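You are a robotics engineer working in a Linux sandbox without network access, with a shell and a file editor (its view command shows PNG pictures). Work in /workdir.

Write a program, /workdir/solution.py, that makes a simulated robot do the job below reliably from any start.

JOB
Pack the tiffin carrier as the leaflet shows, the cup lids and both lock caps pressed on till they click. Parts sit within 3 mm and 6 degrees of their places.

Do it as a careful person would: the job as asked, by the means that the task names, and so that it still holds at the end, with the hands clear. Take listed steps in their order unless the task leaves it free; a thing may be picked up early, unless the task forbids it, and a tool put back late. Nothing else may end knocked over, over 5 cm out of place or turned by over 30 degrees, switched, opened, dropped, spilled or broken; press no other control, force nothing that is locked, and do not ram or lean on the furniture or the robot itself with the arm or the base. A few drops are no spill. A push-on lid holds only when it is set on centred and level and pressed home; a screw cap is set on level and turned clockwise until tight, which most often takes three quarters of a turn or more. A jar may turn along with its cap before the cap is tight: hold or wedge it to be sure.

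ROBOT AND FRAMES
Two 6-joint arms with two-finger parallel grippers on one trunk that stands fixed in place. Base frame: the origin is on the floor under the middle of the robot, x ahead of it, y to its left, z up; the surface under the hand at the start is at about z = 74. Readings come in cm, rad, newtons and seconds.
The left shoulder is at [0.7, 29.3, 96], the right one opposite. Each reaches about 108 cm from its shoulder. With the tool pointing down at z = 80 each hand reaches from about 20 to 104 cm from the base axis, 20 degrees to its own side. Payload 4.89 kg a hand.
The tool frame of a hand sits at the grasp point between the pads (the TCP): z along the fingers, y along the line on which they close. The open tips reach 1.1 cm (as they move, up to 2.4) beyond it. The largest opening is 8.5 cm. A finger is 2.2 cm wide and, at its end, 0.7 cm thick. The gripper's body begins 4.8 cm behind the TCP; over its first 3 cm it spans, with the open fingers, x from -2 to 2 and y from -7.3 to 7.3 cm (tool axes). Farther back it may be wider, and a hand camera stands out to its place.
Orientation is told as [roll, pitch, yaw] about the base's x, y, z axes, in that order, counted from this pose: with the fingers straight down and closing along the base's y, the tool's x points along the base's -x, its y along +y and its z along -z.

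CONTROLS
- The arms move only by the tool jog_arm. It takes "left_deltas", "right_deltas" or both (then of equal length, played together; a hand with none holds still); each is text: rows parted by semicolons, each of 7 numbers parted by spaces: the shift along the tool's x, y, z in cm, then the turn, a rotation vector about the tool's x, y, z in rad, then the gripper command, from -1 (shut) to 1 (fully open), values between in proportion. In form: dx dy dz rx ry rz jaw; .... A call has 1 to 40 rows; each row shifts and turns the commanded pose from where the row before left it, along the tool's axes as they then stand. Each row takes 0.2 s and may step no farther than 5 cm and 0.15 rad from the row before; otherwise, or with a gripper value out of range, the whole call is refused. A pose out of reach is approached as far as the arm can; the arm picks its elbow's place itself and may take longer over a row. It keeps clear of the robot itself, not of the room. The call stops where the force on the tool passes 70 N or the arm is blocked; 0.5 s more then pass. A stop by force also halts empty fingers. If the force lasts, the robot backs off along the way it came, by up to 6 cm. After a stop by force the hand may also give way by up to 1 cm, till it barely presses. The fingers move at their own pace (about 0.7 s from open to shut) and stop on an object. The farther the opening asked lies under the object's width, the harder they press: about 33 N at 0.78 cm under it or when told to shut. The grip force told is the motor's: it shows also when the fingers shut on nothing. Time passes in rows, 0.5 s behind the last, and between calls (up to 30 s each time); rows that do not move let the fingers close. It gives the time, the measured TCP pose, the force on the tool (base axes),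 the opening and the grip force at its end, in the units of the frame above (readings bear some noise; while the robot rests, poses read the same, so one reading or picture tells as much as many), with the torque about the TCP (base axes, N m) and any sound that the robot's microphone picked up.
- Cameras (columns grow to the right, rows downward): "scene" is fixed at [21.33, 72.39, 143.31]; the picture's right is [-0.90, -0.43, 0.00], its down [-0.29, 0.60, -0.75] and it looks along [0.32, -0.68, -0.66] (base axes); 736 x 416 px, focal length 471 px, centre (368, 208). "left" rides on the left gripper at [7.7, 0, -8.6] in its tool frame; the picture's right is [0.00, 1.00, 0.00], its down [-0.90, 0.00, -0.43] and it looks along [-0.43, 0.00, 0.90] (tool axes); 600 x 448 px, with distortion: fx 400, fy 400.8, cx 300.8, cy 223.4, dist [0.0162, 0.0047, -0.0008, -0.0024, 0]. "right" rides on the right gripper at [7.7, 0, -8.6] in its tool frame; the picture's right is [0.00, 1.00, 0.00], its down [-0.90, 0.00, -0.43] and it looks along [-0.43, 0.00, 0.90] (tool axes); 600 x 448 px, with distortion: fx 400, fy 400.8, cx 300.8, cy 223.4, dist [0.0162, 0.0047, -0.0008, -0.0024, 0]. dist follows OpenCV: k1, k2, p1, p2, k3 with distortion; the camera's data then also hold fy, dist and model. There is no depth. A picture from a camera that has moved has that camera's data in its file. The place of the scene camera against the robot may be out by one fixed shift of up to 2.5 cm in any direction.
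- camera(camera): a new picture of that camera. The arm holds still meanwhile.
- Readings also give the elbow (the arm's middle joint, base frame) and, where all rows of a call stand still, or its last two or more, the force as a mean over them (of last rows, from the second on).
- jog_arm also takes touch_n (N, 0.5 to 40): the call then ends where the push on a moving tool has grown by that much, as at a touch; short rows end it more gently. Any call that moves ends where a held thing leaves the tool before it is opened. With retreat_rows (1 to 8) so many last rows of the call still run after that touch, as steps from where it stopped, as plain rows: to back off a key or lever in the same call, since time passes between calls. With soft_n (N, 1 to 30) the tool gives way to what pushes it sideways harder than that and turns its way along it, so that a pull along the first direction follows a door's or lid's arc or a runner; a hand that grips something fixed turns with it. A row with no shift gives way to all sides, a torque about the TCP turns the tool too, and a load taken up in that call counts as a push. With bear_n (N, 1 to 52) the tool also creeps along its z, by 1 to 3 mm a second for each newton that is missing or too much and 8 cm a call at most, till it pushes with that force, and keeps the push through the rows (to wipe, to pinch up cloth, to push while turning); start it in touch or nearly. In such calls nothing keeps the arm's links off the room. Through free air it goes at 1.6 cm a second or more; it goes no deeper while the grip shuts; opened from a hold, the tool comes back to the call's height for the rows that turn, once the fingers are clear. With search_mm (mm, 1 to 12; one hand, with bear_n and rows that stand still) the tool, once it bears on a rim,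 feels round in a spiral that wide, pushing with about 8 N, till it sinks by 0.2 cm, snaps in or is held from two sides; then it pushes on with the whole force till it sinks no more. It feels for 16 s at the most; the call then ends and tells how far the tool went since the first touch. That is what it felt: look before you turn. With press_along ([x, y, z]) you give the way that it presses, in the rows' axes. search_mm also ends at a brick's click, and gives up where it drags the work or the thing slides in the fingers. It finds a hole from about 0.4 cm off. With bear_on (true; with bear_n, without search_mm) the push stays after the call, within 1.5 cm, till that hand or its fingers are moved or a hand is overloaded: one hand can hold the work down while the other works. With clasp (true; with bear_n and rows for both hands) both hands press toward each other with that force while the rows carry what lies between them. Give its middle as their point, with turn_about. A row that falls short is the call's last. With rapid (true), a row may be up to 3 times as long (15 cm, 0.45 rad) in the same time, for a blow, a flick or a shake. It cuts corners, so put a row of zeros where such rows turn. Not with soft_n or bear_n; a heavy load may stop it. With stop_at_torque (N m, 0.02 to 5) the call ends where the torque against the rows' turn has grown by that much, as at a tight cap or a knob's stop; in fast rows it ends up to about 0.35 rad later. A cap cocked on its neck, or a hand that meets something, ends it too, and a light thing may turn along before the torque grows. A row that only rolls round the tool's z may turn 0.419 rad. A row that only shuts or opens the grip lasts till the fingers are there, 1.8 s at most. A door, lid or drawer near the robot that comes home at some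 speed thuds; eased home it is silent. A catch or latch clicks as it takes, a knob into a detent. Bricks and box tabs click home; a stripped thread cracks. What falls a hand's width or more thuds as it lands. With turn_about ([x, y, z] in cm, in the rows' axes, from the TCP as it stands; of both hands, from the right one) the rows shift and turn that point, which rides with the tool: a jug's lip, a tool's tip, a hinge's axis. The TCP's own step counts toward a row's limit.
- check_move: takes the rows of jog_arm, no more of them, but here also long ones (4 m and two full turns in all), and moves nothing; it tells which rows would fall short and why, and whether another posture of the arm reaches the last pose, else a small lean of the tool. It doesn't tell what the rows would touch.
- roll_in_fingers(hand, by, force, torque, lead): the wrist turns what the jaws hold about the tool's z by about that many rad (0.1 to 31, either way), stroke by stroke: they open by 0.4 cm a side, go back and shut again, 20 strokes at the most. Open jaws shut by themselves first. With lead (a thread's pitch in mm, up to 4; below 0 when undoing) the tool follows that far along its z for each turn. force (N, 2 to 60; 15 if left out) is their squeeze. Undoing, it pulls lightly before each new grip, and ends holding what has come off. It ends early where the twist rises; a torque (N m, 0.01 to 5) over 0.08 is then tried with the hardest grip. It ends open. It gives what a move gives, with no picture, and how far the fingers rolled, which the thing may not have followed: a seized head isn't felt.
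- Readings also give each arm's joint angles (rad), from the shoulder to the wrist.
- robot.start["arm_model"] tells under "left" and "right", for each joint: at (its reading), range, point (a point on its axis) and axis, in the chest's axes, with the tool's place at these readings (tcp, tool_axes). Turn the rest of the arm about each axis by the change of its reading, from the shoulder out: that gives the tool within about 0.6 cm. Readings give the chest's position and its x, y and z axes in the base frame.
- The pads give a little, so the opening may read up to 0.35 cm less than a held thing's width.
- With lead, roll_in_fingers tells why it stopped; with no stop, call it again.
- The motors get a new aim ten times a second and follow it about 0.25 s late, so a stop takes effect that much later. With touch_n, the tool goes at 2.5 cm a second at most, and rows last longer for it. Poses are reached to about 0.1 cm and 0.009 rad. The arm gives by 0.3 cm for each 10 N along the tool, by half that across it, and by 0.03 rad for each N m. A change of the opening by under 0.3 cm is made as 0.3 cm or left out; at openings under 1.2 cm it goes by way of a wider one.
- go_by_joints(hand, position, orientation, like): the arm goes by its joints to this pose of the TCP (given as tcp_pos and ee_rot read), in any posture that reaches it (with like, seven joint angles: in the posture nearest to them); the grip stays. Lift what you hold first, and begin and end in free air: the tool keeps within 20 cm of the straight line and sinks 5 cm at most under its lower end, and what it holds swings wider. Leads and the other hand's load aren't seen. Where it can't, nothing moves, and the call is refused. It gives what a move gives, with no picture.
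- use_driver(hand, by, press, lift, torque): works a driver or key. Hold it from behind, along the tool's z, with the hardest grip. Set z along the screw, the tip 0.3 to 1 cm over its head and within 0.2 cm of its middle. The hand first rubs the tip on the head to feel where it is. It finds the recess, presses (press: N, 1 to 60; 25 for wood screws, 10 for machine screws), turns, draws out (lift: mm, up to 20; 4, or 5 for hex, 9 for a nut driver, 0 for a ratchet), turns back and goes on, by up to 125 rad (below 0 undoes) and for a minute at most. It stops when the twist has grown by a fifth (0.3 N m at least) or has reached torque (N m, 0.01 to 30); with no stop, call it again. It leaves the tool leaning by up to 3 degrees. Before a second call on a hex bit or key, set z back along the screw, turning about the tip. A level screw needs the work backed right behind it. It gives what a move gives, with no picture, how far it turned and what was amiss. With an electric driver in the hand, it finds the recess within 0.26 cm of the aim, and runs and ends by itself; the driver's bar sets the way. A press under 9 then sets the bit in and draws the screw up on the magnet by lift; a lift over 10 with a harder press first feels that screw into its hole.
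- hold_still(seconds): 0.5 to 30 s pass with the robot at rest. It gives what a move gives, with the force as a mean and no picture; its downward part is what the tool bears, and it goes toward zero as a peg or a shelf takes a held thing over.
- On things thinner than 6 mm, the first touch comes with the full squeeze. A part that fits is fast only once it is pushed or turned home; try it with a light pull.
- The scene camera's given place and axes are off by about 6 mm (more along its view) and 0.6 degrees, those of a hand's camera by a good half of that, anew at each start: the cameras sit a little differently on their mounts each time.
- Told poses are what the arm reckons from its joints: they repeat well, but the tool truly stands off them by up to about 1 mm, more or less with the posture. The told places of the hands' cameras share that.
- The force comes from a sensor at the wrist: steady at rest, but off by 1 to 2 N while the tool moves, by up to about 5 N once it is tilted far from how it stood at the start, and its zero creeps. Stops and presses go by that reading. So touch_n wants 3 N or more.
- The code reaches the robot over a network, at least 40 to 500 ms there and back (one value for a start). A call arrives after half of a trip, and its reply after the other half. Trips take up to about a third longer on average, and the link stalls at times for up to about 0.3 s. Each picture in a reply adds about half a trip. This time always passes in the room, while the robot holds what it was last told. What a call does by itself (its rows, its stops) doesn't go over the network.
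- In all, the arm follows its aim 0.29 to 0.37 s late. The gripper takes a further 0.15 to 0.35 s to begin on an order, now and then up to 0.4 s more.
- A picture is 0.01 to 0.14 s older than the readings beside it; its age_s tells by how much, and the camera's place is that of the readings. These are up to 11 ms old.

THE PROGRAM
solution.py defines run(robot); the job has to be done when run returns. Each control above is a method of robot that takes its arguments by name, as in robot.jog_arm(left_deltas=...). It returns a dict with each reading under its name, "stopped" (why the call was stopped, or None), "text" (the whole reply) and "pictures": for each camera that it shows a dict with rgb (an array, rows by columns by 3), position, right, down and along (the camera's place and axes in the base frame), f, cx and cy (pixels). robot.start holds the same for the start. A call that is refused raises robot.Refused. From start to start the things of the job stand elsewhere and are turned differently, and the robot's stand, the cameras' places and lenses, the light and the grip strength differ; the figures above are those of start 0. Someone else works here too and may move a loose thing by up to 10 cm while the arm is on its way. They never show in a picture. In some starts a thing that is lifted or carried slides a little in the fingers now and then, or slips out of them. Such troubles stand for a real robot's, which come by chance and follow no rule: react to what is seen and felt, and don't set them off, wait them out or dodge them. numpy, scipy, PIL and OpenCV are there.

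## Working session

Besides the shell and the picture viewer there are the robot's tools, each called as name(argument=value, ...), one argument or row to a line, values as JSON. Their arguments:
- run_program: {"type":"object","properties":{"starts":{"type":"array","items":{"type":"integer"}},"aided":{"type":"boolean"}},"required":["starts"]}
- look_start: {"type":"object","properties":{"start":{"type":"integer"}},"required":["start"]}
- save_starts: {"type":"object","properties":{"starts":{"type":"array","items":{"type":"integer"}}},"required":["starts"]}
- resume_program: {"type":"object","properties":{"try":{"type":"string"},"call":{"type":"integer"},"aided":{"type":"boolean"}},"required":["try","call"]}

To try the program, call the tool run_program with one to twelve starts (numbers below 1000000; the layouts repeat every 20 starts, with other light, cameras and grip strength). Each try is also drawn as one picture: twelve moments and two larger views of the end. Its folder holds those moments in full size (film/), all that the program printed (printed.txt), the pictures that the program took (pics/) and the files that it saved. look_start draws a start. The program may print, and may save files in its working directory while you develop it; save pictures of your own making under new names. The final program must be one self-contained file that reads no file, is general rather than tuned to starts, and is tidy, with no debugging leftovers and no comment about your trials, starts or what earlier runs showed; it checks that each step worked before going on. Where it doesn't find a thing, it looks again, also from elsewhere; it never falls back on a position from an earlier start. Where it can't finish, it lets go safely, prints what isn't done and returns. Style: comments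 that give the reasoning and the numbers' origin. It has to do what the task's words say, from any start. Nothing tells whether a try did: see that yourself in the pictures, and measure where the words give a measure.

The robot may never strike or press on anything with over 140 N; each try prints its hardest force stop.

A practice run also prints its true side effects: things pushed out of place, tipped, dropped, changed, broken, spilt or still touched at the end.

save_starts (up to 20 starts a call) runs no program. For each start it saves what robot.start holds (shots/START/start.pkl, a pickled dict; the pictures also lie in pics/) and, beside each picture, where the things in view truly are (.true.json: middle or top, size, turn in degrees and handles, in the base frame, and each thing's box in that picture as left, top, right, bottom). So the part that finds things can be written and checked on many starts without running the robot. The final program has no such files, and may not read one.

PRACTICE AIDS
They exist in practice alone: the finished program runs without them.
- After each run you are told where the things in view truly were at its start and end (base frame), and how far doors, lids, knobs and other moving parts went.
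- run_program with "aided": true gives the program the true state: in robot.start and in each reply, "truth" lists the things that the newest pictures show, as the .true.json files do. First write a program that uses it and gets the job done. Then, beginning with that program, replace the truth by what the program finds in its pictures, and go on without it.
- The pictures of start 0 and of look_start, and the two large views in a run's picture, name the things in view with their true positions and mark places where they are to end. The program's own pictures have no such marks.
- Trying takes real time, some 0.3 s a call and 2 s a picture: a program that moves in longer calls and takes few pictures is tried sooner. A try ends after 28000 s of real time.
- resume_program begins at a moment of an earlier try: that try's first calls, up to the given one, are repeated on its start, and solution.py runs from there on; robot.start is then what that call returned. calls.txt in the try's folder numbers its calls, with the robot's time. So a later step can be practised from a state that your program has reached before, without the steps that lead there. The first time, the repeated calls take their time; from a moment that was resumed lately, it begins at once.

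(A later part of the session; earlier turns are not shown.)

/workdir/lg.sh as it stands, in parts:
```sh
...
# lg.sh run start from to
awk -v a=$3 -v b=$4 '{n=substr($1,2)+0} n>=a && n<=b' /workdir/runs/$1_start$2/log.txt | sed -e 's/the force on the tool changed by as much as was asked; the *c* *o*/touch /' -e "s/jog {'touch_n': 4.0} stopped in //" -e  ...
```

```bash
cd /workdir; cat src/20_parts*
```

```text
# ---------------------------------------------------------------------------- the parts
# Sizes are measured from close pictures of the parts. A part's frame stands at its foot as it
# rests on the board, with x along its eyes, sleeves or length.

TABLE, BOARD = 74.0, 75.0
ROD_X, ROD_TOP = 8.0, 18.9
TOO_HARD = 16  # a plan's cost; one with 2 mm of room at both ends and the arm stretched stays under it
LIGHT, WARM, YELLOW, GREEN, RED = range(5)  # the channels of a Shot


def edge(points, channel):
    """Samples of an edge. Seen from the camera, the channel is higher to the left of their order."""
    return np.c_[points, unit(np.gradient(points, axis=0)), np.full(len(points), channel)]


def reverse(edges):
    return edges * (1, 1, 1, -1, -1, -1, 1)


def straight(start, end, count=None):
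    count = count or 2 + round(2 * length(np.subtract(end, start)))
    return np.linspace(start, end, count)


def lathe(profile, middle=(0, 0), count=None):
    """Points on a turned shape that is given as (radius, z) pairs."""
    return np.vstack([circle(radius, z, middle, count) for radius, z in profile])


def wall(radius, top, middle=(0, 0)):
    return lathe([(radius, z) for z in np.arange(top, 0, -0.8)], middle)


def outline(body, eye, channel, count=48):
    """The edge that a convex body shows to an eye."""
    rays = body - eye
    along = unit(rays.mean(0))
    right = unit(np.cross(along, np.eye(3)[np.argmin(abs(along))]))
    flat = np.c_[rays @ right, rays @ np.cross(right, along)] / (rays @ along)[:, None]
    hull = cv2.convexHull(flat.astype(np.float32), returnPoints=False).ravel()
    hull = np.r_[hull, hull[0]]
    run = np.r_[0, np.cumsum(length(np.diff(flat[hull], axis=0), axis=1))]
    steps = (np.arange(count) + 0.5) * run[-1] / count
    return edge(np.stack([np.interp(steps, run, body[hull, axis]) for axis in range(3)], 1), channel)


def flanks(posts, eye):
    """The long edges of upright steel cylinders, which are less red than the board."""
    edges = np.vstack([outline(post, eye, GREEN, 22) for post in posts])
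    return edges[abs(edges[:, 5]) > 0.9]


def tip_reach(opening):
    """How far the fingertips lie beyond the TCP: 2.4 when shut, less as their 5.7 cm links swing out."""
    return 2.4 - 5.7 + math.sqrt(5.7 ** 2 - max(opening / 2 - 0.6, 0) ** 2)


def pinch(point, opening, lean=0.0):
    """The tool pose with the middle of the fingertips at a point, leaning about the closing line."""
    return shift(*point) @ turn("y", lean) @ DOWN @ shift(z=-tip_reach(opening))


def edge_pinch(point, opening, lean):
    """As pinch, but where the 2.2 cm wide fingertips lean, it is their lower edge that lies at the point."""
    return pinch(point, opening, lean) @ shift(x=1.1 * np.sign(lean))


Grasp = collections.namedtuple("Grasp", "cost tool width")  # the tool's pose is in the part's frame


class Kind:
    """What the program knows about one sort of part."""

    name = None
    count = 1           # how many there are
    colour = None       # limits of log(red / green) and log(green / blue) of a telling patch
    patch = None        # that patch's area and height
    height = None
    body = None         # points that span its outline
    shell = None        # points that a hand has to keep clear of
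    spin = 15           # it looks and fits the same after a turn by so many degrees
    distance = 19       # from where a close look is taken
    width = None        # between the pads
    squeeze = 9.0       # how much less is asked to hold it; from 0.78 on that is the full force
    play = 0.7          # room for each finger on the way down to it
    drop = 0.0          # it is let go this far over its place; with 0 it is set down by touch
    leans = (0, 6, -6, 12, -12, 18, -18, 24, -24)
    soft = False        # it dents, so the fingers feel their way to it
    threaded = False    # it goes over or between the rods
    eye = None          # where a rod enters it
    least_shown = 0.25  # the share of its edges that a picture has to show
    rests = (np.eye(4),)  # the ways in which it can lie, the usual one first
    righted = (0, 0, 1)   # for each of them, the way into which one carry brings it
    # How it can move between the flat pads: along them, across them and down, and about these ways.
    slack = (0.02, 0.05, 1, 1, 10, 1)

    @property
    def middle(self):
        return np.array([0, 0, self.height / 2])

    @property
    def mark(self):
        """What its patch is centred on, however it lies."""
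        return self.middle

    @property
    def radius(self):
        return length(self.shell[:, :2], axis=1).max()

    def edges(self, eye):
        return outline(self.body, eye, WARM)

    def edges_at(self, place, eye):
        """The edges that it shows at a place, in its own frame."""
        return self.edges(moved(inverse(place), eye))

    def sight(self, way):
        """The colour, the area and the middle of its patch as it lies at the origin in this way."""
        area, height = self.patch
        return self.colour, area, moved(self.resting(way), self.mark) if way else np.array([0, 0, height])

    def spins(self):
        return [turn("z", angle) for angle in range(0, 360, self.spin)]

    def rest_of(self, place):
        """The number of the way of lying that is nearest to a pose, and its yaw."""
        options = [(way, place @ spin @ inverse(rest)) for way, rest in enumerate(self.rests) for spin in self.spins()]
        way, level = max(options, key=lambda option: round(option[1][2, 2], 6))
        return way, yaw_of(level)

    def centred(self, way, middle, yaw):
        return upright(middle, yaw) @ self.rests[way] @ shift(*-self.middle)

    def resting(self, way, spot=(0, 0, 0), yaw=0):
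        """Its pose as it lies on a spot in one of its ways."""
        place = self.centred(way, (0, 0, 0), yaw)
        return shift(*spot) @ shift(z=-moved(place, self.body if way else [(0, 0, 0)])[:, 2].min()) @ place

    def levelled(self, place):
        """The nearest pose in which the part rests flat."""
        way, yaw = self.rest_of(place)
        return self.centred(way, moved(place, self.middle), yaw)

    def grasp(self, lean):
        raise NotImplementedError

    def grasps(self):
        """The ways to hold it. An upright tool is the plainest; a lean gains reach or room."""
        return [Grasp(abs(lean) / 12, self.grasp(lean), self.width) for lean in self.leans]


class Frame(Kind):
    name = "frame"
    colour, patch = (-0.15, 0.1, -0.22, 0.09), (163, 1.3)
    height, spin, distance = 1.4, 180, 32
    body = lathe([(7.2, 0.5), (7.2, 1.4)])
    shell = np.vstack([lathe([(r, 1.4) for r in (2, 4, 6, 7.2)])]
                      + [lathe([(0.3, z) for z in np.arange(ROD_TOP, 0, -0.8)], (x, 0), 4) for x in (-ROD_X, ROD_X)])

    def edges(self, eye):
        rim = circle(7.2, 1.4, count=64)
        found = [edge(rim, LIGHT)[abs(rim[:, 1]) > 1.2]]
        for sign in (-1, 1):  # the lugs that carry the rods
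            corners = sign * np.array([[7.4, -1, 0], [8.75, -1, 0], [8.75, 1, 0], [7.4, 1, 0]]) + (0, 0, 1.26)
            found += [edge(straight(a, b, 7)[1:-1], LIGHT) for a, b in zip(corners, corners[1:])]
        return np.vstack(found)


class Rods(Kind):
    """The frame's rods from a height up, which stand out in grey against the board."""

    height = 0

    def __init__(self, low):
        self.rods = [lathe([(0.3, low), (0.3, min(low + 6.5, ROD_TOP - 0.9))], (x, 0), 16) for x in (-ROD_X, ROD_X)]

    def edges(self, eye):
        return flanks(self.rods, eye)


def ring_ends(z):
    """The free outer edges of the two steel rings that go over the rods."""
    rings = np.vstack([edge(circle(0.88, z, (x, 0), 24), LIGHT) for x in (-ROD_X, ROD_X)])
    return rings[abs(rings[:, 0]) > 7.6]


class Tier(Kind):
    """White inside with a navy rim. It is pinched by its wall, as it is too wide for the jaws."""

    colour, patch = (-0.15, 0.12, -0.2, 0.12), (139, 5.1)
    height, spin, distance = 5.2, 180, 29
    width, play, threaded, eye = 0.44, 1.1, True, (ROD_X, 0, 4.2)
    leans = (0, 12, -12, 24, -24)
    slack = (0.15, 0.1, 1, 2, 10, 3)  # the pads align its wall, so sliding along them only turns it
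    body = lathe([(6.3, 0), (6.9, 1.5), (6.9, 5.2)])
    rim = edge(circle(6.663, 5.1, count=72), LIGHT)
    eyes = ring_ends(4.62)
    shell = np.vstack([wall(6.9, 5.2), circle(6.66, 5.2), eyes[:, :3], lathe([(1, 0.5), (3, 0.5), (5, 0.5)])])

    def __init__(self, name, paint, fittings):
        self.name = name
        self.paint = paint  # the outer wall's log(red / green) and log(green / blue)
        self.fittings = np.vstack(fittings)
        self.shell = np.vstack([self.shell, self.fittings[:, :3]])

    def edges(self, eye):
        inner = self.fittings[:, :3]  # these show only through the mouth
        at_rim = inner + (eye - inner) * ((5.2 - inner[:, 2]) / (eye[2] - inner[:, 2]))[:, None]
        return np.vstack([self.rim, self.eyes, self.fittings[length(at_rim[:, :2], axis=1) < 6.4]])

    def grasps(self):
        # Square to the eyes, the hand keeps farthest from the rods. The tips go 2.7 cm down the wall.
        return [Grasp(abs(swing) / 20 + abs(lean) / 12, turn("z", swing) @ shift(y=6.78) @ turn("z", flip)
                      @ pinch((0, 0, 2.5), self.width, lean), self.width)
                for swing in (0, 15, -15, 30, -30, 45, -45) for flip in (0, 180) for lean in self.leans]


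def ring_seats(middles, outer, inner):
    return [edge(circle(radius, 1.2, middle, 24)[::way], LIGHT)
            for middle in middles for radius, way in ((outer, 1), (inner, -1))]


class Round(Kind):
    """A squat cylinder, which after a fall may lie on its side or upside down."""

    rests = (np.eye(4), turn("y", 90), turn("y", 180))
    slack = (0.02, 0.05, 1, 0, 0, 1)

    def grasps(self):
        # The hand gives it a quarter turn by leaning 45 degrees first one way and then the other.
        plain = super().grasps() + [Grasp(4, edge_pinch((0, 0, 0.25), self.width, lean), self.width) for lean in (45, -45)]
        on_edge = [Grasp(8, pinch((x, 0, self.height / 2), self.width, -150 * x), self.width) for x in (-0.6, 0.6)]
        return plain + on_edge + [grasp._replace(tool=inverse(self.resting(2)) @ grasp.tool) for grasp in plain]


class Cup(Round):
    name, count = "dhal cup", 2
    colour, patch = (0.05, 0.37, 0.5, 2.5), (17, 2.8)
    height, width, squeeze = 3.0, 5.0, 0.4
    rests = (np.eye(4), turn("y", 85), turn("y", 180))
    body = lathe([(2.25, 0), (2.53, 3.0)], count=32)
    shell = np.vstack([wall(2.5, 3.0), circle(1.2, 3.0)])
    bottom = lathe([(2.22, 0), (2.26, 0.3)], count=48)
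    dhal, rim, foot = (edge(circle(radius, z, count=48), WARM) for radius, z in ((2.35, 3.0), (2.53, 3.0), (2.25, 0)))

    def sight(self, way):
        return (Frame.colour, 14, np.array([0, 0, 4.2 if way == 1 else 3.0])) if way else super().sight(way)

    def edges_at(self, place, eye):
        eye, up = moved(inverse(place), eye), place[2, :3]
        if up[2] > 0.7:  # the wall mirrors what is around it, so only the rim tells
            return np.vstack([self.dhal, edge(self.rim[::2, :3], LIGHT)])
        if up[2] < -0.85:  # or only the grey bottom with its chamfer
            return reverse(outline(self.bottom, eye, WARM))

        def grey(edges, normals):  # the steel stands out where it mirrors the room, not the table
            view = unit(eye - edges[:, :3])
            facing = (normals * view).sum(1, keepdims=True)
            return (facing[:, 0] > 0.1) & ((2 * facing * normals - view) @ up > -0.1)

        outward = unit(self.foot[:, :3]) - (0, 0, 0.09)
        side, end = grey(self.foot, outward), grey(self.foot, np.array([0, 0, -1]))
        found = np.vstack([self.rim[grey(self.rim, outward)], self.foot[end & ~side], reverse(self.foot[side & ~end])])
        return found if len(found) > 12 else self.dhal

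    def grasp(self, lean):
        return pinch((0, 0, 1.5), self.width, lean)

    def grasps(self):
        # Upside down, the plain grasps meet it half way up its wall, where it is narrower than at the rim.
        return [grasp._replace(width=4.78) if grasp.cost < 4 and grasp.tool[2, 2] > 0 else grasp
                for grasp in super().grasps()]


class Lid(Round):
    name, count = "cup lid", 2
    colour, patch = (0.22, 0.75, 0.45, 2.0), (29, 1.1)
    height, width, squeeze = 1.6, 5.8, 0.5
    body = lathe([(2.92, 0.15), (2.92, 1.47), (2.7, 1.66)], count=72)
    shell = np.vstack([wall(2.9, 1.6), lathe([(0.6, 1.6), (1.8, 1.6)])])
    mouth = reverse(edge(circle(2.55, 0.25, count=48), WARM))

    def edges(self, eye):
        # From below, the inner wall shows in a deeper orange than the rim.
        inner_wall = (eye[2] < 0) & (self.mouth[:, :2] @ eye[:2] < 2.55 ** 2)
        return np.vstack([outline(self.body, eye, WARM), self.mouth[inner_wall]])

    def grasp(self, lean):
        return pinch((0, 0, 0.35 + 0.8 * abs(math.sin(math.radians(lean)))), self.width, lean)


def rounded_box(half, radius):
    ball = unit(np.array(list(itertools.product((0, 0.5, 1), repeat=3))[1:])) * radius
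    signs = np.array(list(itertools.product((-1, 1), repeat=3)))
    return (signs[:, None] * (np.subtract(half, radius) + ball)).reshape(-1, 3) + (0, 0, half[2])


class Roti(Kind):
    name, count = "roti parcel", 2
    colour, patch = (-1.0, -0.15, 0.33, 2.0), (9, 3.0)  # the leaf band
    height, spin, distance = 3.2, 180, 22
    width, squeeze = 3.95, 0.35
    rests = (np.eye(4), turn("x", 40), turn("x", 90))  # let go at 40 degrees, it rolls flat by itself
    # Between the two parcels a finger has 2 mm of room, and as it opens it would kick the first one
    # 3 mm aside. So the grip is shallow and is let go with the fingertips level with that one's top.
    drop = 0.95
    body = rounded_box((4.22, 2.04, 1.68), 0.6)
    shell = np.vstack([straight((-4.0, y, z), (4.0, y, z)) for y, z in
                       ((-2, 1), (-2, 2), (-1.9, 3), (-1, 3.2), (0, 3.2), (1, 3.2), (1.9, 3), (2, 2), (2, 1))])
    band = np.vstack([edge(straight((1.1 * s, -1.3 * s, 3.2), (1.1 * s, 1.3 * s, 3.2), 8), GREEN) for s in (-1, 1)])

    def edges(self, eye):
        return np.vstack([outline(self.body, eye, YELLOW, 64), self.band])

    def grasps(self):
        flat = [Grasp(abs(lean) / 12 + abs(x), pinch((x, 0, 2.25), self.width, lean), self.width)
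                for x in (0, 2, -2) for lean in self.leans]
        return flat + [Grasp(3 + abs(lean) / 12, inverse(self.resting(2, yaw=yaw)) @ pinch((0, 0, 2.7), 3.2, lean), 3.2)
                       for yaw in (0, 180) for lean in self.leans]


class Vadai(Kind):
    name, count = "vadai", 4
    colour, patch = (0.3, 0.8, 0.36, 1.6), (14, 1.1)
    height, distance = 2.2, 17
    width, soft = 4.15, True
    drop = 0.35  # keeps the fingers off the seat's ring and the load off the vadai
    slack = (0.02, 0.05, 1, 0, 0, 0)  # its outline hardly tells a tilt, and it settles flat by itself
    body = lathe([(1.15 + 0.93 * math.cos(a), 1.15 + 1.1 * math.sin(a)) for a in np.linspace(-1.5, 1.5, 15)], count=40)
    shell = lathe([(2.1, 1.1), (1.8, 1.9), (1.1, 2.2)])

    def grasps(self):
        # It is widest 1.15 cm up. The shallower grip is for taking it out of a ring again.
        return [Grasp(abs(lean) / 12 + cost, pinch((0, 0, z), self.width, lean), self.width)
                for z, cost in ((0.65, 0), (1.15, 5)) for lean in self.leans]


class Cover(Kind):
    name = "cover"
    colour, patch = (-1.0, -0.13, -0.05, 0.45), (145, 0.9)
    height, distance, width = 3.3, 29, 2.39
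    play, threaded = 1.1, True
    body = lathe([(6.94, 0.7), (6.94, 1.0)], count=72)
    shell = np.vstack([lathe([(r, 0.95) for r in (2.5, 4, 5.5, 6.9)]), wall(1.2, 3.3)])

    def edges(self, eye):
        return outline(self.body, eye, GREEN, 72)

    def grasp(self, lean):
        return pinch((0, 0, 1.4 + 0.8 * abs(math.sin(math.radians(lean)))), self.width, lean)


class Handle(Kind):
    name = "handle"
    colour, patch = (0.1, 0.45, 0.25, 0.65), (13, 6.8)  # the wooden bar
    height, spin, distance, width = 7.7, 180, 27, 1.77
    play, threaded, eye = 1.1, True, (ROD_X, 0, 0)
    slack = (0.1, 0.1, 1, 10, 10, 1.5)  # the round bar can also roll
    rests, mark, leans = (np.eye(4), turn("x", 90)), (0, 0, 6.83), Tier.leans
    sleeves = ring_ends(2.2)
    steel = [lathe([(radius, low), (radius, high)], (side * x, 0), 24)  # its legs and sleeves
             for x, radius, low, high in ((5.52, 0.24, 2.0, 5.4), (ROD_X, 0.84, 0, 2.2)) for side in (-1, 1)]
    bar = moved(shift(z=6.83) @ turn("y", 90), lathe([(0.88, -3.6), (0.88, 3.6)], count=32))
    body = np.vstack([bar] + [wall(0.88, 2.2, (x, 0)) for x in (-ROD_X, ROD_X)])
    shell = np.vstack([body[len(bar):]] + [straight((-3.6, y, z), (3.6, y, z)) for y, z in
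                                           ((-0.88, 6.83), (0, 7.7), (0.88, 6.83))]
                      + [straight((x, y, 2.0), (x, y, 6.3)) for x in (-5.6, 5.6) for y in (-0.3, 0.3)]
                      + [straight((-5.2, 0, 7.1), (5.2, 0, 7.1))])

    def edges(self, eye):
        from_above = abs(eye[1]) < 1.2 * eye[2]
        return np.vstack([outline(self.bar, eye, YELLOW, 40), self.sleeves if from_above else flanks(self.steel, eye)])

    def grasps(self):
        # The frame may stand so near that the hand has to roll round the bar, away from a rod. Rolled by
        # 75 degrees, with only the fingers' ends round the bar, it stands a fallen handle up again.
        by_bar = [Grasp(abs(lean) / 12 + abs(roll) / 12 + abs(x), shift(x, 0, 6.83) @ turn("x", roll)
                        @ pinch((0, 0, 0), self.width, lean) @ shift(z=1.3 if abs(roll) < 75 else 0.3), self.width)
                  for x in (0, 2, -2) for roll in (0, 15, -15, 30, -30, 75, -75) for lean in self.leans]
        # Where the bar has fallen against the carrier, the handle is first moved clear by a leg.
        return by_bar + [Grasp(4 + abs(lean) / 12, shift(x, 0, 3.7) @ turn("x", -90) @ turn("z", 90)
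                               @ edge_pinch((0, 0, -0.65), 0.5, lean) @ turn("z", flip), 0.5)
                         for x in (-5.52, 5.52) for lean in (0, 14, -14) for flip in (0, 180)]


class Cap(Kind):
    """It rests on its side, with the bore at -x and the closed, coned end at +x."""

    name, count = "lock cap", 2
    colour, patch = (-0.05, 0.5, 0.42, 3.0), (3.6, 0.85)
    height, distance, width, squeeze = 1.7, 15, 1.69, 0.47
    rests, righted = (np.eye(4), turn("y", -90), turn("y", 90)), (0, 0, 0)
    play, threaded, eye = 0.9, True, (-1.05, 0, 0.85)
    drop = 0.25  # well on the rod by then, it slides the rest, and the fingers keep off the handle
    lying = shift(x=-1.05, z=0.85) @ turn("y", 90)  # from its own axes: z from the bore to the top
    body = moved(lying, lathe([(0.825, 0), (0.825, 1.77), (0.45, 2.08)], count=32))
    shell = moved(lying, lathe([(0.85, 0), (0.85, 0.9), (0.85, 1.75), (0.48, 2.1)]))

    def edges(self, eye):
        return outline(self.body, eye, WARM, 40)

    def spins(self):
        return [self.lying @ spin @ inverse(self.lying) for spin in super().spins()]

    def grasps(self):
        # Leaning 45 degrees toward the closed end, the tool leans as much the other way once the
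        # cap stands upright. One corner of the 2.2 cm wide fingertips keeps 1.7 mm off the board,
        # the other may stand out past the bore unless the cap stands on it. Unflipped, the camera
        # looks down on the lying cap and from the side at the rod.
        found = []
        for lean, flip in itertools.product((45, 33, 57, 22, 0, 70, 90), (0, 180)):
            cos, sin = math.cos(math.radians(lean)), math.sin(math.radians(lean))
            tips = (1.1 * cos - 1.5, 0, 0.17 + 1.1 * sin) if lean < 60 else (1.1 * cos - 0.8, 0, 0.85 - cos)
            found.append(Grasp(abs(lean - 45) / 12 + flip / 90, pinch(tips, self.width, lean) @ turn("z", flip), self.width))
        # Standing on its closed end, it is first laid down, with the same lean the other way.
        found += [Grasp(4 + abs(lean + 45) / 12 + 8 * (0.1 - x), pinch((x, 0, 0.17 - 1.1 * math.sin(math.radians(lean))), self.width, lean)
                        @ turn("z", flip), self.width) for lean in (-45, -57, -33) for x in (0.1, -0.25) for flip in (0, 180)]
        # By its ends, or with half the pads, it can be taken away from a neighbour or the board's edge.
        for yaw, width, offsets in ((0, self.width, (0.6, -0.6, 1.2, -1.4)), (90, 2.1, (0, 0.5, -0.5, 0.9, -0.9))):
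            found += [Grasp(4 + 3 * x * x, turn("z", yaw) @ pinch((x, 0, 0.4), width) @ turn("z", flip), width)
                      for x in offsets for flip in (0, 180)]
        return found


class Board(Kind):
    name, size = "board", (34, 88)
    colour, height = (0.28, 0.12), 1.0
    body = box_corners((-17, 17, -44, 44, 0, 1))
    bounds = box_corners((-17.2, 17.2, -44.2, 44.2, 0, 1))  # pictures place its edges to 2 mm
    shell = np.vstack([straight(a, b) for a, b in zip(bounds[[1, 3, 7, 5]], bounds[[3, 7, 5, 1]])])

    def edges(self, eye):
        return outline(self.body, eye, RED, 120)


class Pins(Kind):
    """The two pins in the board on which the handle stands at first."""

    name = "pins"
    shell = np.vstack([wall(0.35, 1.3, (x, 0)) for x in (-ROD_X, ROD_X)])


class Leaflet(Kind):
    """An A3 sheet that leans back by 30 degrees. Its frame lies 2.5 cm behind its foot."""

    name, size = "leaflet", (5, 42)
    colour = (-0.12, 0.13, -0.12, 0.14)
    shell = np.vstack([straight((s / 2 - 3, -22, s * 0.87), (s / 2 - 3, 22, s * 0.87), 23) for s in range(1, 33, 2)])


CUP_SEATS = [(0, -3.29), (0, 3.29)]
VADAI_SEATS = list(itertools.product((-2.61, 2.61), repeat=2))
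GREEN_TIER = Tier("green tier", (-0.17, 0.31), ring_seats(CUP_SEATS, 2.666, 2.36))
CREAM_TIER = Tier("cream tier", (0.16, 0.33),
                  [edge(straight((5.5 * s, 0.135 * s, 2.2), (-5.5 * s, 0.135 * s, 2.2)), LIGHT) for s in (-1, 1)])
PINK_TIER = Tier("pink tier", (0.45, 0.0), ring_seats(VADAI_SEATS, 2.51, 2.215))
TIERS = (GREEN_TIER, CREAM_TIER, PINK_TIER)
FRAME, CUP, LID, ROTI, VADAI = Frame(), Cup(), Lid(), Roti(), Vadai()
COVER, HANDLE, CAP = Cover(), Handle(), Cap()
KINDS = (*TIERS, FRAME, COVER, LID, CUP, ROTI, VADAI, HANDLE, CAP)  # the big ones first, as they rule out places


def finger_boxes(opening):
    """The finger on the +y side, from its tip to its linkage, as boxes in the tool frame."""
    inner, tip = opening / 2, tip_reach(opening)
    return np.array([(-half, half, inner, inner + thick, tip - far, tip - near) for half, thick, near, far in
                     ((1.1, 0.65, 0, 0.65), (1.1, 1.3, 0.65, 3.9), (0.8, 1.8, 2.6, 3.4), (0.8, 2.3, 3.4, 4.2),
                      (0.8, 3.2, 4.2, 5.6), (1.95, 1.3, 3.9, 7.0), (1.0, 4.3, 5.6, 7.5))])
```

```bash
cd /workdir; grep -n "ATTEMPT lock" runs/041_start262/log.txt | head -3; awk '/ATTEMPT lock/{f=1} f' runs/041_start262/log.txt | head -75 | sed -e 's/the force on the tool changed by as much as was asked; the *c* *o*/touch /' -e "s/jog {'touch_n': 4.0} stopped in //" -e 's/ hand)//' -e 's/  */ /g' -e 's/\[ /[/g' -e 's/ \]/]/g' -e 's/ None tcp/ tcp/' -e 's/the commanded pose is now the measured one//' | cut -c1-190; ls runs/041_start262 runs/041_start262/film
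```

```text
203:[539 1533s] ATTEMPT lock cap [-7.15  0.   18.65]
234:[595 1675s] ATTEMPT lock cap [-7.15  0.   18.65]
249:[632 1790s] ATTEMPT lock cap [-7.15  0.   18.65]
[539 1533s] ATTEMPT lock cap [-7.15 0. 18.65]
[543 1546s] measure lock cap [63.02 -24.08 74.84] sc 0.89 tilt 0 
[545 1550s] carry right cost 9.9 g1.0 pick 2.5/3.49 put 6.3/2.59 lean 33,57 to [90.24 -8. 93.93]
[552 1569s] picked w 1.68 gf 17.2
[555 1582s] hold [0. 0.04 0.][-0.1 -0. -0.1] sc 0.91 was now 
[555 1582s] carrier sc 0.61 n 111 d [0.13 -0.21 -0.] -0.9 err[0.04 -0.32 0.08] tilt 0/0 dyaw -0.6
[557 1584s] hold [-0. 0. -0.][-0. 0. -0.] sc 0.91 was now 
[557 1584s] carrier sc 0.64 n 102 d [0.09 -0.21 -0.] -0.9 err[0.13 -0.53 0.08] tilt 0/0 dyaw -1.5
[559 1590s] row 16 (right: touch tcp [90.83, -11.34, 95.58] F [-0.9, 1.8, 0.9] w 1.68
[559 1590s] left 0.81
[560 1594s] jog {'bear_n': 6} None tcp [90.83, -11.45, 95.51] F [-3.0, 0.0, 6.9] w 1.68
[564 1600s] hold [0.02 0. 0.01][-0. 0. -0.] sc 0.86 was now 
[564 1600s] carrier sc 0.70 n 109 d [-0.01 0.02 0.] -0.5 err[0.12 -0.51 0.08] tilt 0/0 dyaw -2.0
[566 1606s] row 17 (right: touch tcp [90.7, -11.37, 95.53] F [-0.3, 1.7, 1.2] w 1.68
[566 1606s] left 0.76
[567 1610s] jog {'bear_n': 6} None tcp [90.75, -11.45, 95.46] F [-3.2, 0.8, 6.5] w 1.68
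[571 1617s] hold [0.02 0.01 0.01][-0. 0. -0.] sc 0.81 was now 
[571 1617s] carrier sc 0.70 n 107 d [-0. 0.05 0.] -0.2 err[0.12 -0.47 0.08] tilt 0/0 dyaw -2.2
[573 1623s] row 16 (right: touch tcp [91.0, -11.29, 95.51] F [-0.7, 2.4, 1.1] w 1.68
[573 1623s] left 0.70
[574 1627s] jog {'bear_n': 6} None tcp [91.02, -11.38, 95.45] F [-3.8, 1.2, 5.5] w 1.68
[578 1633s] hold [0.01 0. 0.][0. -0. 0.] sc 0.78 was now 
[578 1633s] carrier sc 0.71 n 102 d [0.01 -0.06 -0.] -0.2 err[0.13 -0.52 0.08] tilt 0/0 dyaw -2.5
[580 1639s] row 18 (right: touch tcp [90.48, -11.68, 95.42] F [-1.1, 2.2, 0.4] w 1.68
[580 1639s] left 0.59
[581 1643s] jog {'bear_n': 6} None tcp [90.51, -11.86, 95.19] F [-2.8, -0.8, 3.9] w 1.68
[585 1650s] hold [-0.01 0.01 -0.01][-0. -0. -0.] sc 0.74 was now 
[585 1650s] carrier sc 0.72 n 105 d [0.02 -0.01 -0.] -0.1 err[0.14 -0.53 0.08] tilt 0/0 dyaw -2.6
[595 1675s] measure lock cap [90.56 -9.15 94.39] sc 0.90 tilt 112 
[595 1675s] sits False [0.06 -0.52 0.71]
[595 1675s] ! attempt the lock cap does not sit right
[595 1675s] ATTEMPT lock cap [-7.15 0. 18.65]
[595 1675s] find_carrier
[599 1688s] carrier sc 0.75 n 288 d [-0.13 0.4 0.02] 3.2 err[0.01 -0.13 0.1] tilt 0/0 dyaw 0.6
[603 1703s] measure lock cap [90.56 -9.16 94.2] sc 0.84 tilt 115 
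[603 1703s] sits False [-0.14 0.33 0.5]
[603 1703s] carry right cost 4.3 g2.1 pick 2.1/3.49 put 0.1/3.49 lean 16,20 to [91.3 -8.91 93.95]
[610 1724s] picked w 1.68 gf 18.0
[612 1729s] hold [0.01 -0.03 0.03][-0. 0. -0.] sc 0.86 was now 
[612 1729s] carrier sc 0.85 n 62 d [-0.1 -0.03 -0.] -0.3 err[-0.09 -0.16 0.1] tilt 0/0 dyaw 0.4
[623 1758s] measure lock cap [90.55 -8.79 94.04] sc 0.89 tilt 90 
[623 1758s] sits True [-0.18 -0.12 0.34]
[623 1758s] press
[625 1763s] jog {} stopped in row 5 (right: the held thing left the tool; the commanded pose is now the tcp [83.5, -8.78, 103.13] F [0.6, -1.2, -0.4] w 0.0
[632 1790s] ! press the lock cap did not click
[632 1790s] ! attempt the lock cap did not click
[632 1790s] ATTEMPT lock cap [-7.15 0. 18.65]
[632 1790s] find_carrier
[636 1805s] carrier sc 0.84 n 288 d [-0.23 0.13 -0.04] -7.4 err[-0.12 -0.04 0.07] tilt 0/0 dyaw -0.0
[641 1825s] measure lock cap None
[645 1836s] measure lock cap None
[645 1836s] search lock cap
[649 1847s] ! attempt the lock cap was not where it was expected
[649 1847s] ATTEMPT lock cap [-7.15 0. 18.65]
[653 1855s] measure lock cap [88.63 -9.66 93.53] sc 0.90 tilt 97 
[653 1855s] sits False [1.3 0.21 -0.13]
[653 1855s] plan_relay
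[653 1855s] ! plan_relay no hand can bring the lock cap to its place
[653 1855s] ! attempt no hand can bring the lock cap to its place
[653 1855s] ATTEMPT lock cap [-7.15 0. 18.65]
[657 1891s] measure lock cap [88.65 -9.67 93.58] sc 0.91 tilt 96 
[657 1891s] sits False [1.28 0.21 -0.09]
[657 1891s] plan_relay
[657 1891s] ! plan_relay no hand can bring the lock cap to its place
[657 1891s] ! attempt no hand can bring the lock cap to its place
[657 1891s] ATTEMPT lock cap [-7.15 0. 18.65]
[661 1927s] measure lock cap [88.65 -9.67 93.62] sc 0.94 tilt 96 
[661 1927s] sits False [1.28 0.21 -0.04]
[661 1927s] plan_relay
[661 1927s] ! plan_relay no hand can bring the lock cap to its place
[661 1927s] ! attempt no hand can bring the lock cap to its place
[661 1927s] ATTEMPT lock cap [-7.15 0. 18.65]
[665 1963s] measure lock cap [88.63 -9.66 93.57] sc 0.90 tilt 96 
[665 1963s] sits False [1.3 0.21 -0.09]
[665 1963s] plan_relay
runs/041_start262:
calls.txt
film
film.png
log.txt
pics
printed.txt
rec.pkl
solution.py

runs/041_start262/film:
00_0s.png
01_68s.png
02_132s.png
03_238s.png
04_345s.png
05_541s.png
06_758s.png
07_1109s.png
08_1305s.png
09_1615s.png
10_1924s.png
11_2326s.png
```

```bash
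cd /workdir; cat src/40_arm*; cat tools/lib.py
```

```text
# ---------------------------------------------------------------------------- the arms

FULL_OPENING = 8.53
PARKED_Y = 58
SHOULDERS = {"left": np.array([6.0, 42.0, 96.0]), "right": np.array([6.0, -42.0, 96.0])}  # about which the arms swing
FELL_SHORT = "it fell short"


def posture(side, tools):
    """Solves the arm for many tool poses. The lengths are those of robot.start["arm_model"].

    Gives the span that upper arm and forearm have to bridge (they add up to 81.7), the last
    joint's angle and the arm's bearing (both rad), and points along wrist and forearm.
    """
    shoulder, sign = SHOULDERS[side], 1 if side == "left" else -1
    tool_x, tool_z = tools[:, :3, 0], tools[:, :3, 2]
    wrist = tools[:, :3, 3] - 24.2 * tool_z
    east, north = (wrist - shoulder)[:, :2].T
    bearing = np.arctan2(north, east) + sign * np.arcsin(np.minimum(13.4 / np.hypot(east, north), 1))
    out = np.c_[np.cos(bearing), np.sin(bearing), 0 * bearing]
    across = np.cross((0, 0, 1), out)
    link = unit(np.cross(tool_z, across))
    bend = wrist - 10 * link
    forearm_end = bend + 13.4 * sign * across
    span = length(forearm_end - shoulder, axis=1)
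    rise = np.arcsin((forearm_end - shoulder)[:, 2] / span) + np.arccos(
        np.clip((42.5 ** 2 + span ** 2 - 39.2 ** 2) / (2 * 42.5 * span), -1, 1))
    elbow = shoulder + 42.5 * (out * np.cos(rise)[:, None] + np.outer(np.sin(rise), (0, 0, 1)))
    roll = np.arctan2((np.cross(tool_x, link) * tool_z).sum(1), -(tool_x * link).sum(1))
    links = [wrist + 5 * tool_z, wrist, wrist - 2 * tool_z, bend - 2 * link, bend + 3 * link,
             (bend + forearm_end) / 2] + [forearm_end + f * (elbow - forearm_end) for f in np.arange(0, 0.7, 0.15)]
    return span, roll, bearing, np.stack(links, 1)


def reachable(side, tools, longest=80.7):
    """True for poses with the elbow neither stretched nor folded, the wrist off its stop at 3.05 rad
    and the hand clear of where the other one is parked."""
    span, roll, _, _ = posture(side, tools)
    across = tools[:, 1, 3] * (-1 if side == "left" else 1)
    return (span < longest) & (span > 25) & (abs(roll) < 2.95) & (across < PARKED_Y - 24)


def glide(side, start, end, step, ease=False):
    """Tool poses from start (left out) to end, at most `step` cm and 1.8 * step degrees apart.

    The turn is split into a spin about the vertical and a lean, so a level load stays level, and
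    the spin goes round the way that keeps the wrist off its stop.
    """
    change = end[:3, :3] @ start[:3, :3].T
    quaternion = Rotation.from_matrix(change).as_quat()
    spin = 2 * math.atan2(quaternion[2], quaternion[3])
    lean = Rotation.from_matrix(turn("z", -math.degrees(spin))[:3, :3] @ change).as_rotvec()
    _, roll, bearing, _ = posture(side, np.array([start, end]))
    spin += 2 * math.pi * round((np.diff(bearing - roll)[0] - spin) / (2 * math.pi))
    travel = end[:3, 3] - start[:3, 3]
    count = max(1, math.ceil(max(length(travel), math.degrees(math.hypot(spin, length(lean))) / 1.8) / step))
    weights = np.r_[0.25, 0.6, np.ones(count - 1), 0.6, 0.25] if ease and count > 1 else np.ones(count)
    share = np.cumsum(weights)[:, None] / weights.sum()
    tools = np.tile(np.eye(4), (len(share), 1, 1))
    tools[:, :3, :3] = (Rotation.from_rotvec(share * (0, 0, spin))
                        * Rotation.from_rotvec(share * lean)).as_matrix() @ start[:3, :3]
    tools[:, :3, 3] = start[:3, 3] + share * travel
    return tools


def told_camera(picture):
    left, _, right = np.linalg.svd(np.c_[picture["right"], picture["down"], picture["along"]])
    return pose(left @ right, picture["position"])


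class Arm:
    """One arm with its gripper and camera.

    The tool's pose is taken from the camera's told pose whenever there is a picture, so that
    what the camera measures and where the tool is sent share one frame.
    """

    def __init__(self, robot, side):
        self.robot, self.side = robot, side
        self.reply = robot.start
        self.offset = np.zeros(3)       # tool by the camera minus tool by the readings
        self.aim = self.felt_pose()
        self.mount = inverse(self.aim) @ told_camera(robot.start["pictures"][side])
        self.correction = np.eye(4)     # the true camera in the told camera's frame
        self.tint = np.zeros(2)         # what light and camera add to the two ratios of colours
        self.opening = FULL_OPENING     # as last asked
        self.load = None                # the part in the fingers
        self.hold = None                # its pose in the tool frame
        self.width = None               # its width between the pads
        self.clicked = False            # set whenever a snap is heard

    def reading(self, name):
        return self.reply[f"{self.side}_{name}"]

    def felt_pose(self):
        attitude = Rotation.from_euler("xyz", self.reading("ee_rot")).as_matrix() @ DOWN[:3, :3]
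        return pose(attitude, np.add(self.reading("tcp_pos"), self.offset))

    def follow(self, tools, **options):
        """Sends the tool through these poses, a row each. Gives the reason of a stop, or None."""
        for first in range(0, len(tools), 40):
            rows = []
            for tool in tools[first:first + 40]:
                row = np.r_[untwist(inverse(self.aim) @ tool), 2 * self.opening / FULL_OPENING - 1]
                rows.append(" ".join(f"{value:.5f}" for value in row))
                self.aim = tool
            try:
                self.reply = self.robot.jog_arm(**{f"{self.side}_deltas": "; ".join(rows)}, **options)
            except self.robot.Refused as refusal:
                self.shoot()  # tells where the tool has stayed
                raise Setback(f"a move was refused: {refusal}") from refusal
            self.clicked |= any(sound in str(self.reply.get("heard")) for sound in ("snap", "click"))
            stopped = self.reply["stopped"]
            if stopped:
                self.aim = self.felt_pose()
                if "left the tool" not in stopped:
                    return stopped
                if self.load:
                    raise Slipped(f"the {self.load.kind.name} slipped out of the fingers")
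                return self.follow(self.path_to(tools[-1], 1.0), **options)  # only a pressed part was left
            # The arm goes as far as it can without a word. The next rows count from where the tool really is.
            if "bear_n" not in options and length(self.felt_pose()[:3, 3] - self.aim[:3, 3]) > 0.6:
                self.aim = self.felt_pose()
                return FELL_SHORT
        return None

    def path_to(self, tool, step):
        return list(glide(self.side, self.aim, tool, step))

    def feel_to(self, tool, force=4.0):
        """Moves till the tool is there or something pushes back. Gives the way that is left.

        Rows of 1.2 mm at the end keep the overshoot of a stop, which takes 0.3 s, under 2 mm or 6 N.
        """
        way = tool[:3, 3] - self.aim[:3, 3]
        near = shift(*(-unit(way) * min(1.4, length(way)))) @ tool
        tools = self.path_to(near, 0.5) + list(glide(self.side, near, tool, 0.12))
        stopped = self.follow(tools + [tool], touch_n=force)
        if stopped == FELL_SHORT:
            raise Setback(f"the {self.side} arm was stopped: {stopped}")
        return np.dot(tool[:3, 3] - self.aim[:3, 3], unit(way)) if stopped else 0.0

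    def bear(self, tools, force, way):
        """Pushes along a way with this force while the tool goes through these poses."""
        self.follow(tools, bear_n=force, press_along=list(np.dot(way, self.aim[:3, :3])))

    def ease_off(self, by):
        """Takes a push back, by as much as the arm has given, and learns where the tool has got to."""
        free = shift(z=by) @ self.aim
        self.follow(self.path_to(free, 0.7) + [free] * 2)
        self.aim = self.felt_pose()

    def move(self, *waypoints, step=4.0):
        """A move through free air. Two rows of rest at its end let the arm settle."""
        corners = [self.aim, *waypoints]
        tools = [tool for start, end in zip(corners, waypoints)
                 for tool in glide(self.side, start, end, step, ease=True)]
        stopped = self.follow(tools + [corners[-1]] * 2)
        if stopped:
            raise Setback(f"the {self.side} arm was stopped: {stopped}")

    def grip(self, opening):
        """Asks for an opening. Two more rows cover the 0.4 s by which the gripper may start late."""
        self.opening = min(opening, FULL_OPENING)
        self.follow([self.aim] * 3)

    def holds(self, kind):
        """Whether the fingers press on something of the right width. Empty, they read 0.2 N at most."""
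        forces = [self.reading("gripper_force")]
        for _ in range(3 * kind.soft):  # single readings scatter by 0.35 N
            self.reply = self.robot.hold_still(seconds=0.5)
            forces.append(self.reading("gripper_force"))
        return (np.mean(forces) > (0.45 if kind.soft else 6)
                and abs(self.reading("gripper_width") - self.width) < min(0.55, 0.7 * self.width))

    def close_on(self, kind, width):
        """Takes hold of a part. False where the fingers don't find it.

        Asked for over a millimetre less than they meet, the jaws drive with 20 N, which would dent
        soft food. So that is approached by 0.6 mm at a time and held with about 1 N. The jaws make
        no change under 3 mm, hence each try starts from a wider opening.
        """
        self.width = width
        for opening in np.arange(width + 0.12, width - 0.5, -0.06) if kind.soft else [max(0, width - kind.squeeze)]:
            if kind.soft:
                self.grip(opening + 0.4)
            self.grip(opening)
            if self.holds(kind):
                return True
        return False

    def shoot(self):
        picture = self.robot.camera(camera=self.side)["pictures"][self.side]
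        self.aim = told_camera(picture) @ inverse(self.mount)
        self.offset = self.aim[:3, 3] - self.reading("tcp_pos")
        return Shot(picture, self)

    def viewpoint(self, target, distance, yaw, pitch):
        """The tool pose that shows the target just above the picture's middle, clear of the fingers."""
        attitude = turn("z", yaw) @ turn("y", pitch) @ DOWN
        seen_at = moved(attitude @ self.mount, distance * unit(np.array([0, -0.08, 1])))
        return shift(*(np.asarray(target) - seen_at)) @ attitude
import sys,glob,pickle,time,os
import numpy as np, cv2
np.set_printoptions(suppress=True,precision=2,linewidth=200)
for _f in sorted(glob.glob('/workdir/src/*.py')): exec(compile(open(_f).read(),_f,'exec'))
class FakeRobot:
    def __init__(s,n): s.start=pickle.load(open(f'/workdir/shots/{n%20}/start.pkl','rb'))
def mkshot(arm,picture,reply):
    arm.reply=reply;arm.aim=told_camera(picture)@inverse(arm.mount);s=Shot(picture,arm);s.rgb=picture['rgb'];return s
def survey_of(n):
    f=glob.glob(f'/workdir/runs/01[01]_start{n}/survey.pkl')[0];r=FakeRobot(n);arms={h:Arm(r,h) for h in('left','right')}
    return arms,[mkshot(arms[d['side']],d['picture'],d['reply']) for d in pickle.load(open(f,'rb'))]
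def draw(shot,kind,place,S=450,reach=3,half=None,text=''):
    m=Match(shot,kind,place,reach);uv=shot.project(m.points) if len(m.points) else shot.project(moved(place,kind.body))
    c=(uv.min(0)+uv.max(0))/2;h=half or (uv.max(0)-uv.min(0)).max()/2+10;k=S/2/h
    M=np.array([[k,0,S/2-k*c[0]],[0,k,S/2-k*c[1]]]);im=cv2.warpAffine(shot.rgb[:,:,::-1],M,(S,S),flags=cv2.INTER_CUBIC)
    for p,f,o in zip(uv,m.found,m.offset): cv2.circle(im,tuple(np.round((M@[*p,1])*16).astype(int)),24,(255,255,0) if f and abs(o)<1.5 else (0,0,255),-1,cv2.LINE_AA,4)
    cv2.putText(im,f'{text} {kind.name} {agreement([m]):.2f}',(3,14),0,.5,(0,255,255));return im
def sheet(ims,cols,out='/workdir/out/m1.png'):
    ims=list(ims)
    while len(ims)%cols: ims.append(ims[0]*0)
    cv2.imwrite(out,np.vstack([np.hstack(ims[i:i+cols]) for i in range(0,len(ims),cols)]))
TN={'frame':'frame','green tier':'green','cream tier':'cream','pink tier':'pink','dhal cup':'dhal','cup lid':'lid','roti parcel':'roti','vadai':'vadai','cover':'cover','handle':'handle','lock cap':'cap'}
_he=pickle.load(open('/workdir/out/he2.pkl','rb'));_r0=FakeRobot(0);ARMS0={h:Arm(_r0,h) for h in('left','right')}
for _h in ARMS0:
    ARMS0[_h].correction=twist(_he[_h]);ARMS0[_h].mount=pose(Rotation.from_euler('ZXY',[90,-25.52,0],degrees=True).as_matrix(),[7.71,0,-8.58])
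def old(f):
    f=glob.glob(f'/workdir/runs/00*_start0/{f}.pkl')[-1];d=pickle.load(open(f,'rb'))
    h=d.get('hand') or ('left' if any(k in f for k in ('cream','green','cups','roti')) else 'right')
    return mkshot(ARMS0[h],d,d.get('reply') if 'hand' in d else {h+'_gripper_width':8.53})
def looks_of(n,run='012'):
    d=pickle.load(open(glob.glob(f'/workdir/runs/{run}_start{n}/looks.pkl')[0],'rb'));r=FakeRobot(n);arms={h:Arm(r,h) for h in('left','right')}
    for h,(m,c) in d['arms'].items(): arms[h].mount,arms[h].correction=m,c
    K={k.name:k for k in KINDS}
    for l in d['looks']:
        l['kind']=K[l['kind']];l['truth']=[t for s in l['shots'] for t in (s['truth'] or [])];l['shots']=[mkshot(arms[s['side']],s['picture'],s['reply']) for s in l['shots']]
    return d
import json
from PIL import Image
KN={k.name:k for k in KINDS}
def recs(run,n):
    d=pickle.load(open(f'/workdir/runs/{run}_start{n}/rec.pkl','rb'))
    fs=sorted((f[:-5] for f in glob.glob(f'/workdir/runs/{run}_start{n}/pics/*.json') if 'true' not in f and not os.path.basename(f).startswith('000_')),key=lambda f:int(os.path.basename(f).split('_')[0]))
    if len(fs)!=len(d['rec']): print('pics',len(fs),'recs',len(d['rec']))
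    for r,f in zip(d['rec'],fs+[None]*999): r.update(file=f,dir=f'/workdir/runs/{run}_start{n}',start=n,board=d['board'],leaflet=d['leaflet'])
    return d['rec']
def load(r):
    f=r['file'];p=json.load(open(f+'.json'));p['rgb']=np.array(Image.open(f+'.png').convert('RGB'))
    T=r['told'];p.update(position=T[:3,3],right=T[:3,0],down=T[:3,1],along=T[:3,2])
    b=Packer(FakeRobot(r['start']));a=b.arms[r['side']=='right'];a.mount,a.correction=r['mount'],r['correction'];b.board.pose=r['board'];b.leaflet=[Part(Leaflet(),l) for l in r['leaflet']]
    for k,P,seat in r['parts']: q=Part(KN[k],P);q.seat=seat;b.parts.append(q)
    b.packed=[b.parts[i] for i in r['packed']]
    s=mkshot(a,p,{r['side']+'_gripper_width':r['width']});s.bench=b;return s
def overlay(shot,items,reach=3,text=''):
    im=shot.rgb[:,:,::-1].copy();t=text
    for kind,place in items:
        m=Match(shot,kind,place,reach);t+=f' {agreement([m]):.2f}'
        if len(m.points):
            for p,f,o in zip(shot.project(m.points),m.found,m.offset): cv2.circle(im,tuple(np.round(p*16).astype(int)),24,(255,255,0) if f and abs(o)<1.5 else (0,0,255),-1,cv2.LINE_AA,4)
    cv2.putText(im,t,(3,18),0,.6,(0,255,255),2);return im
```

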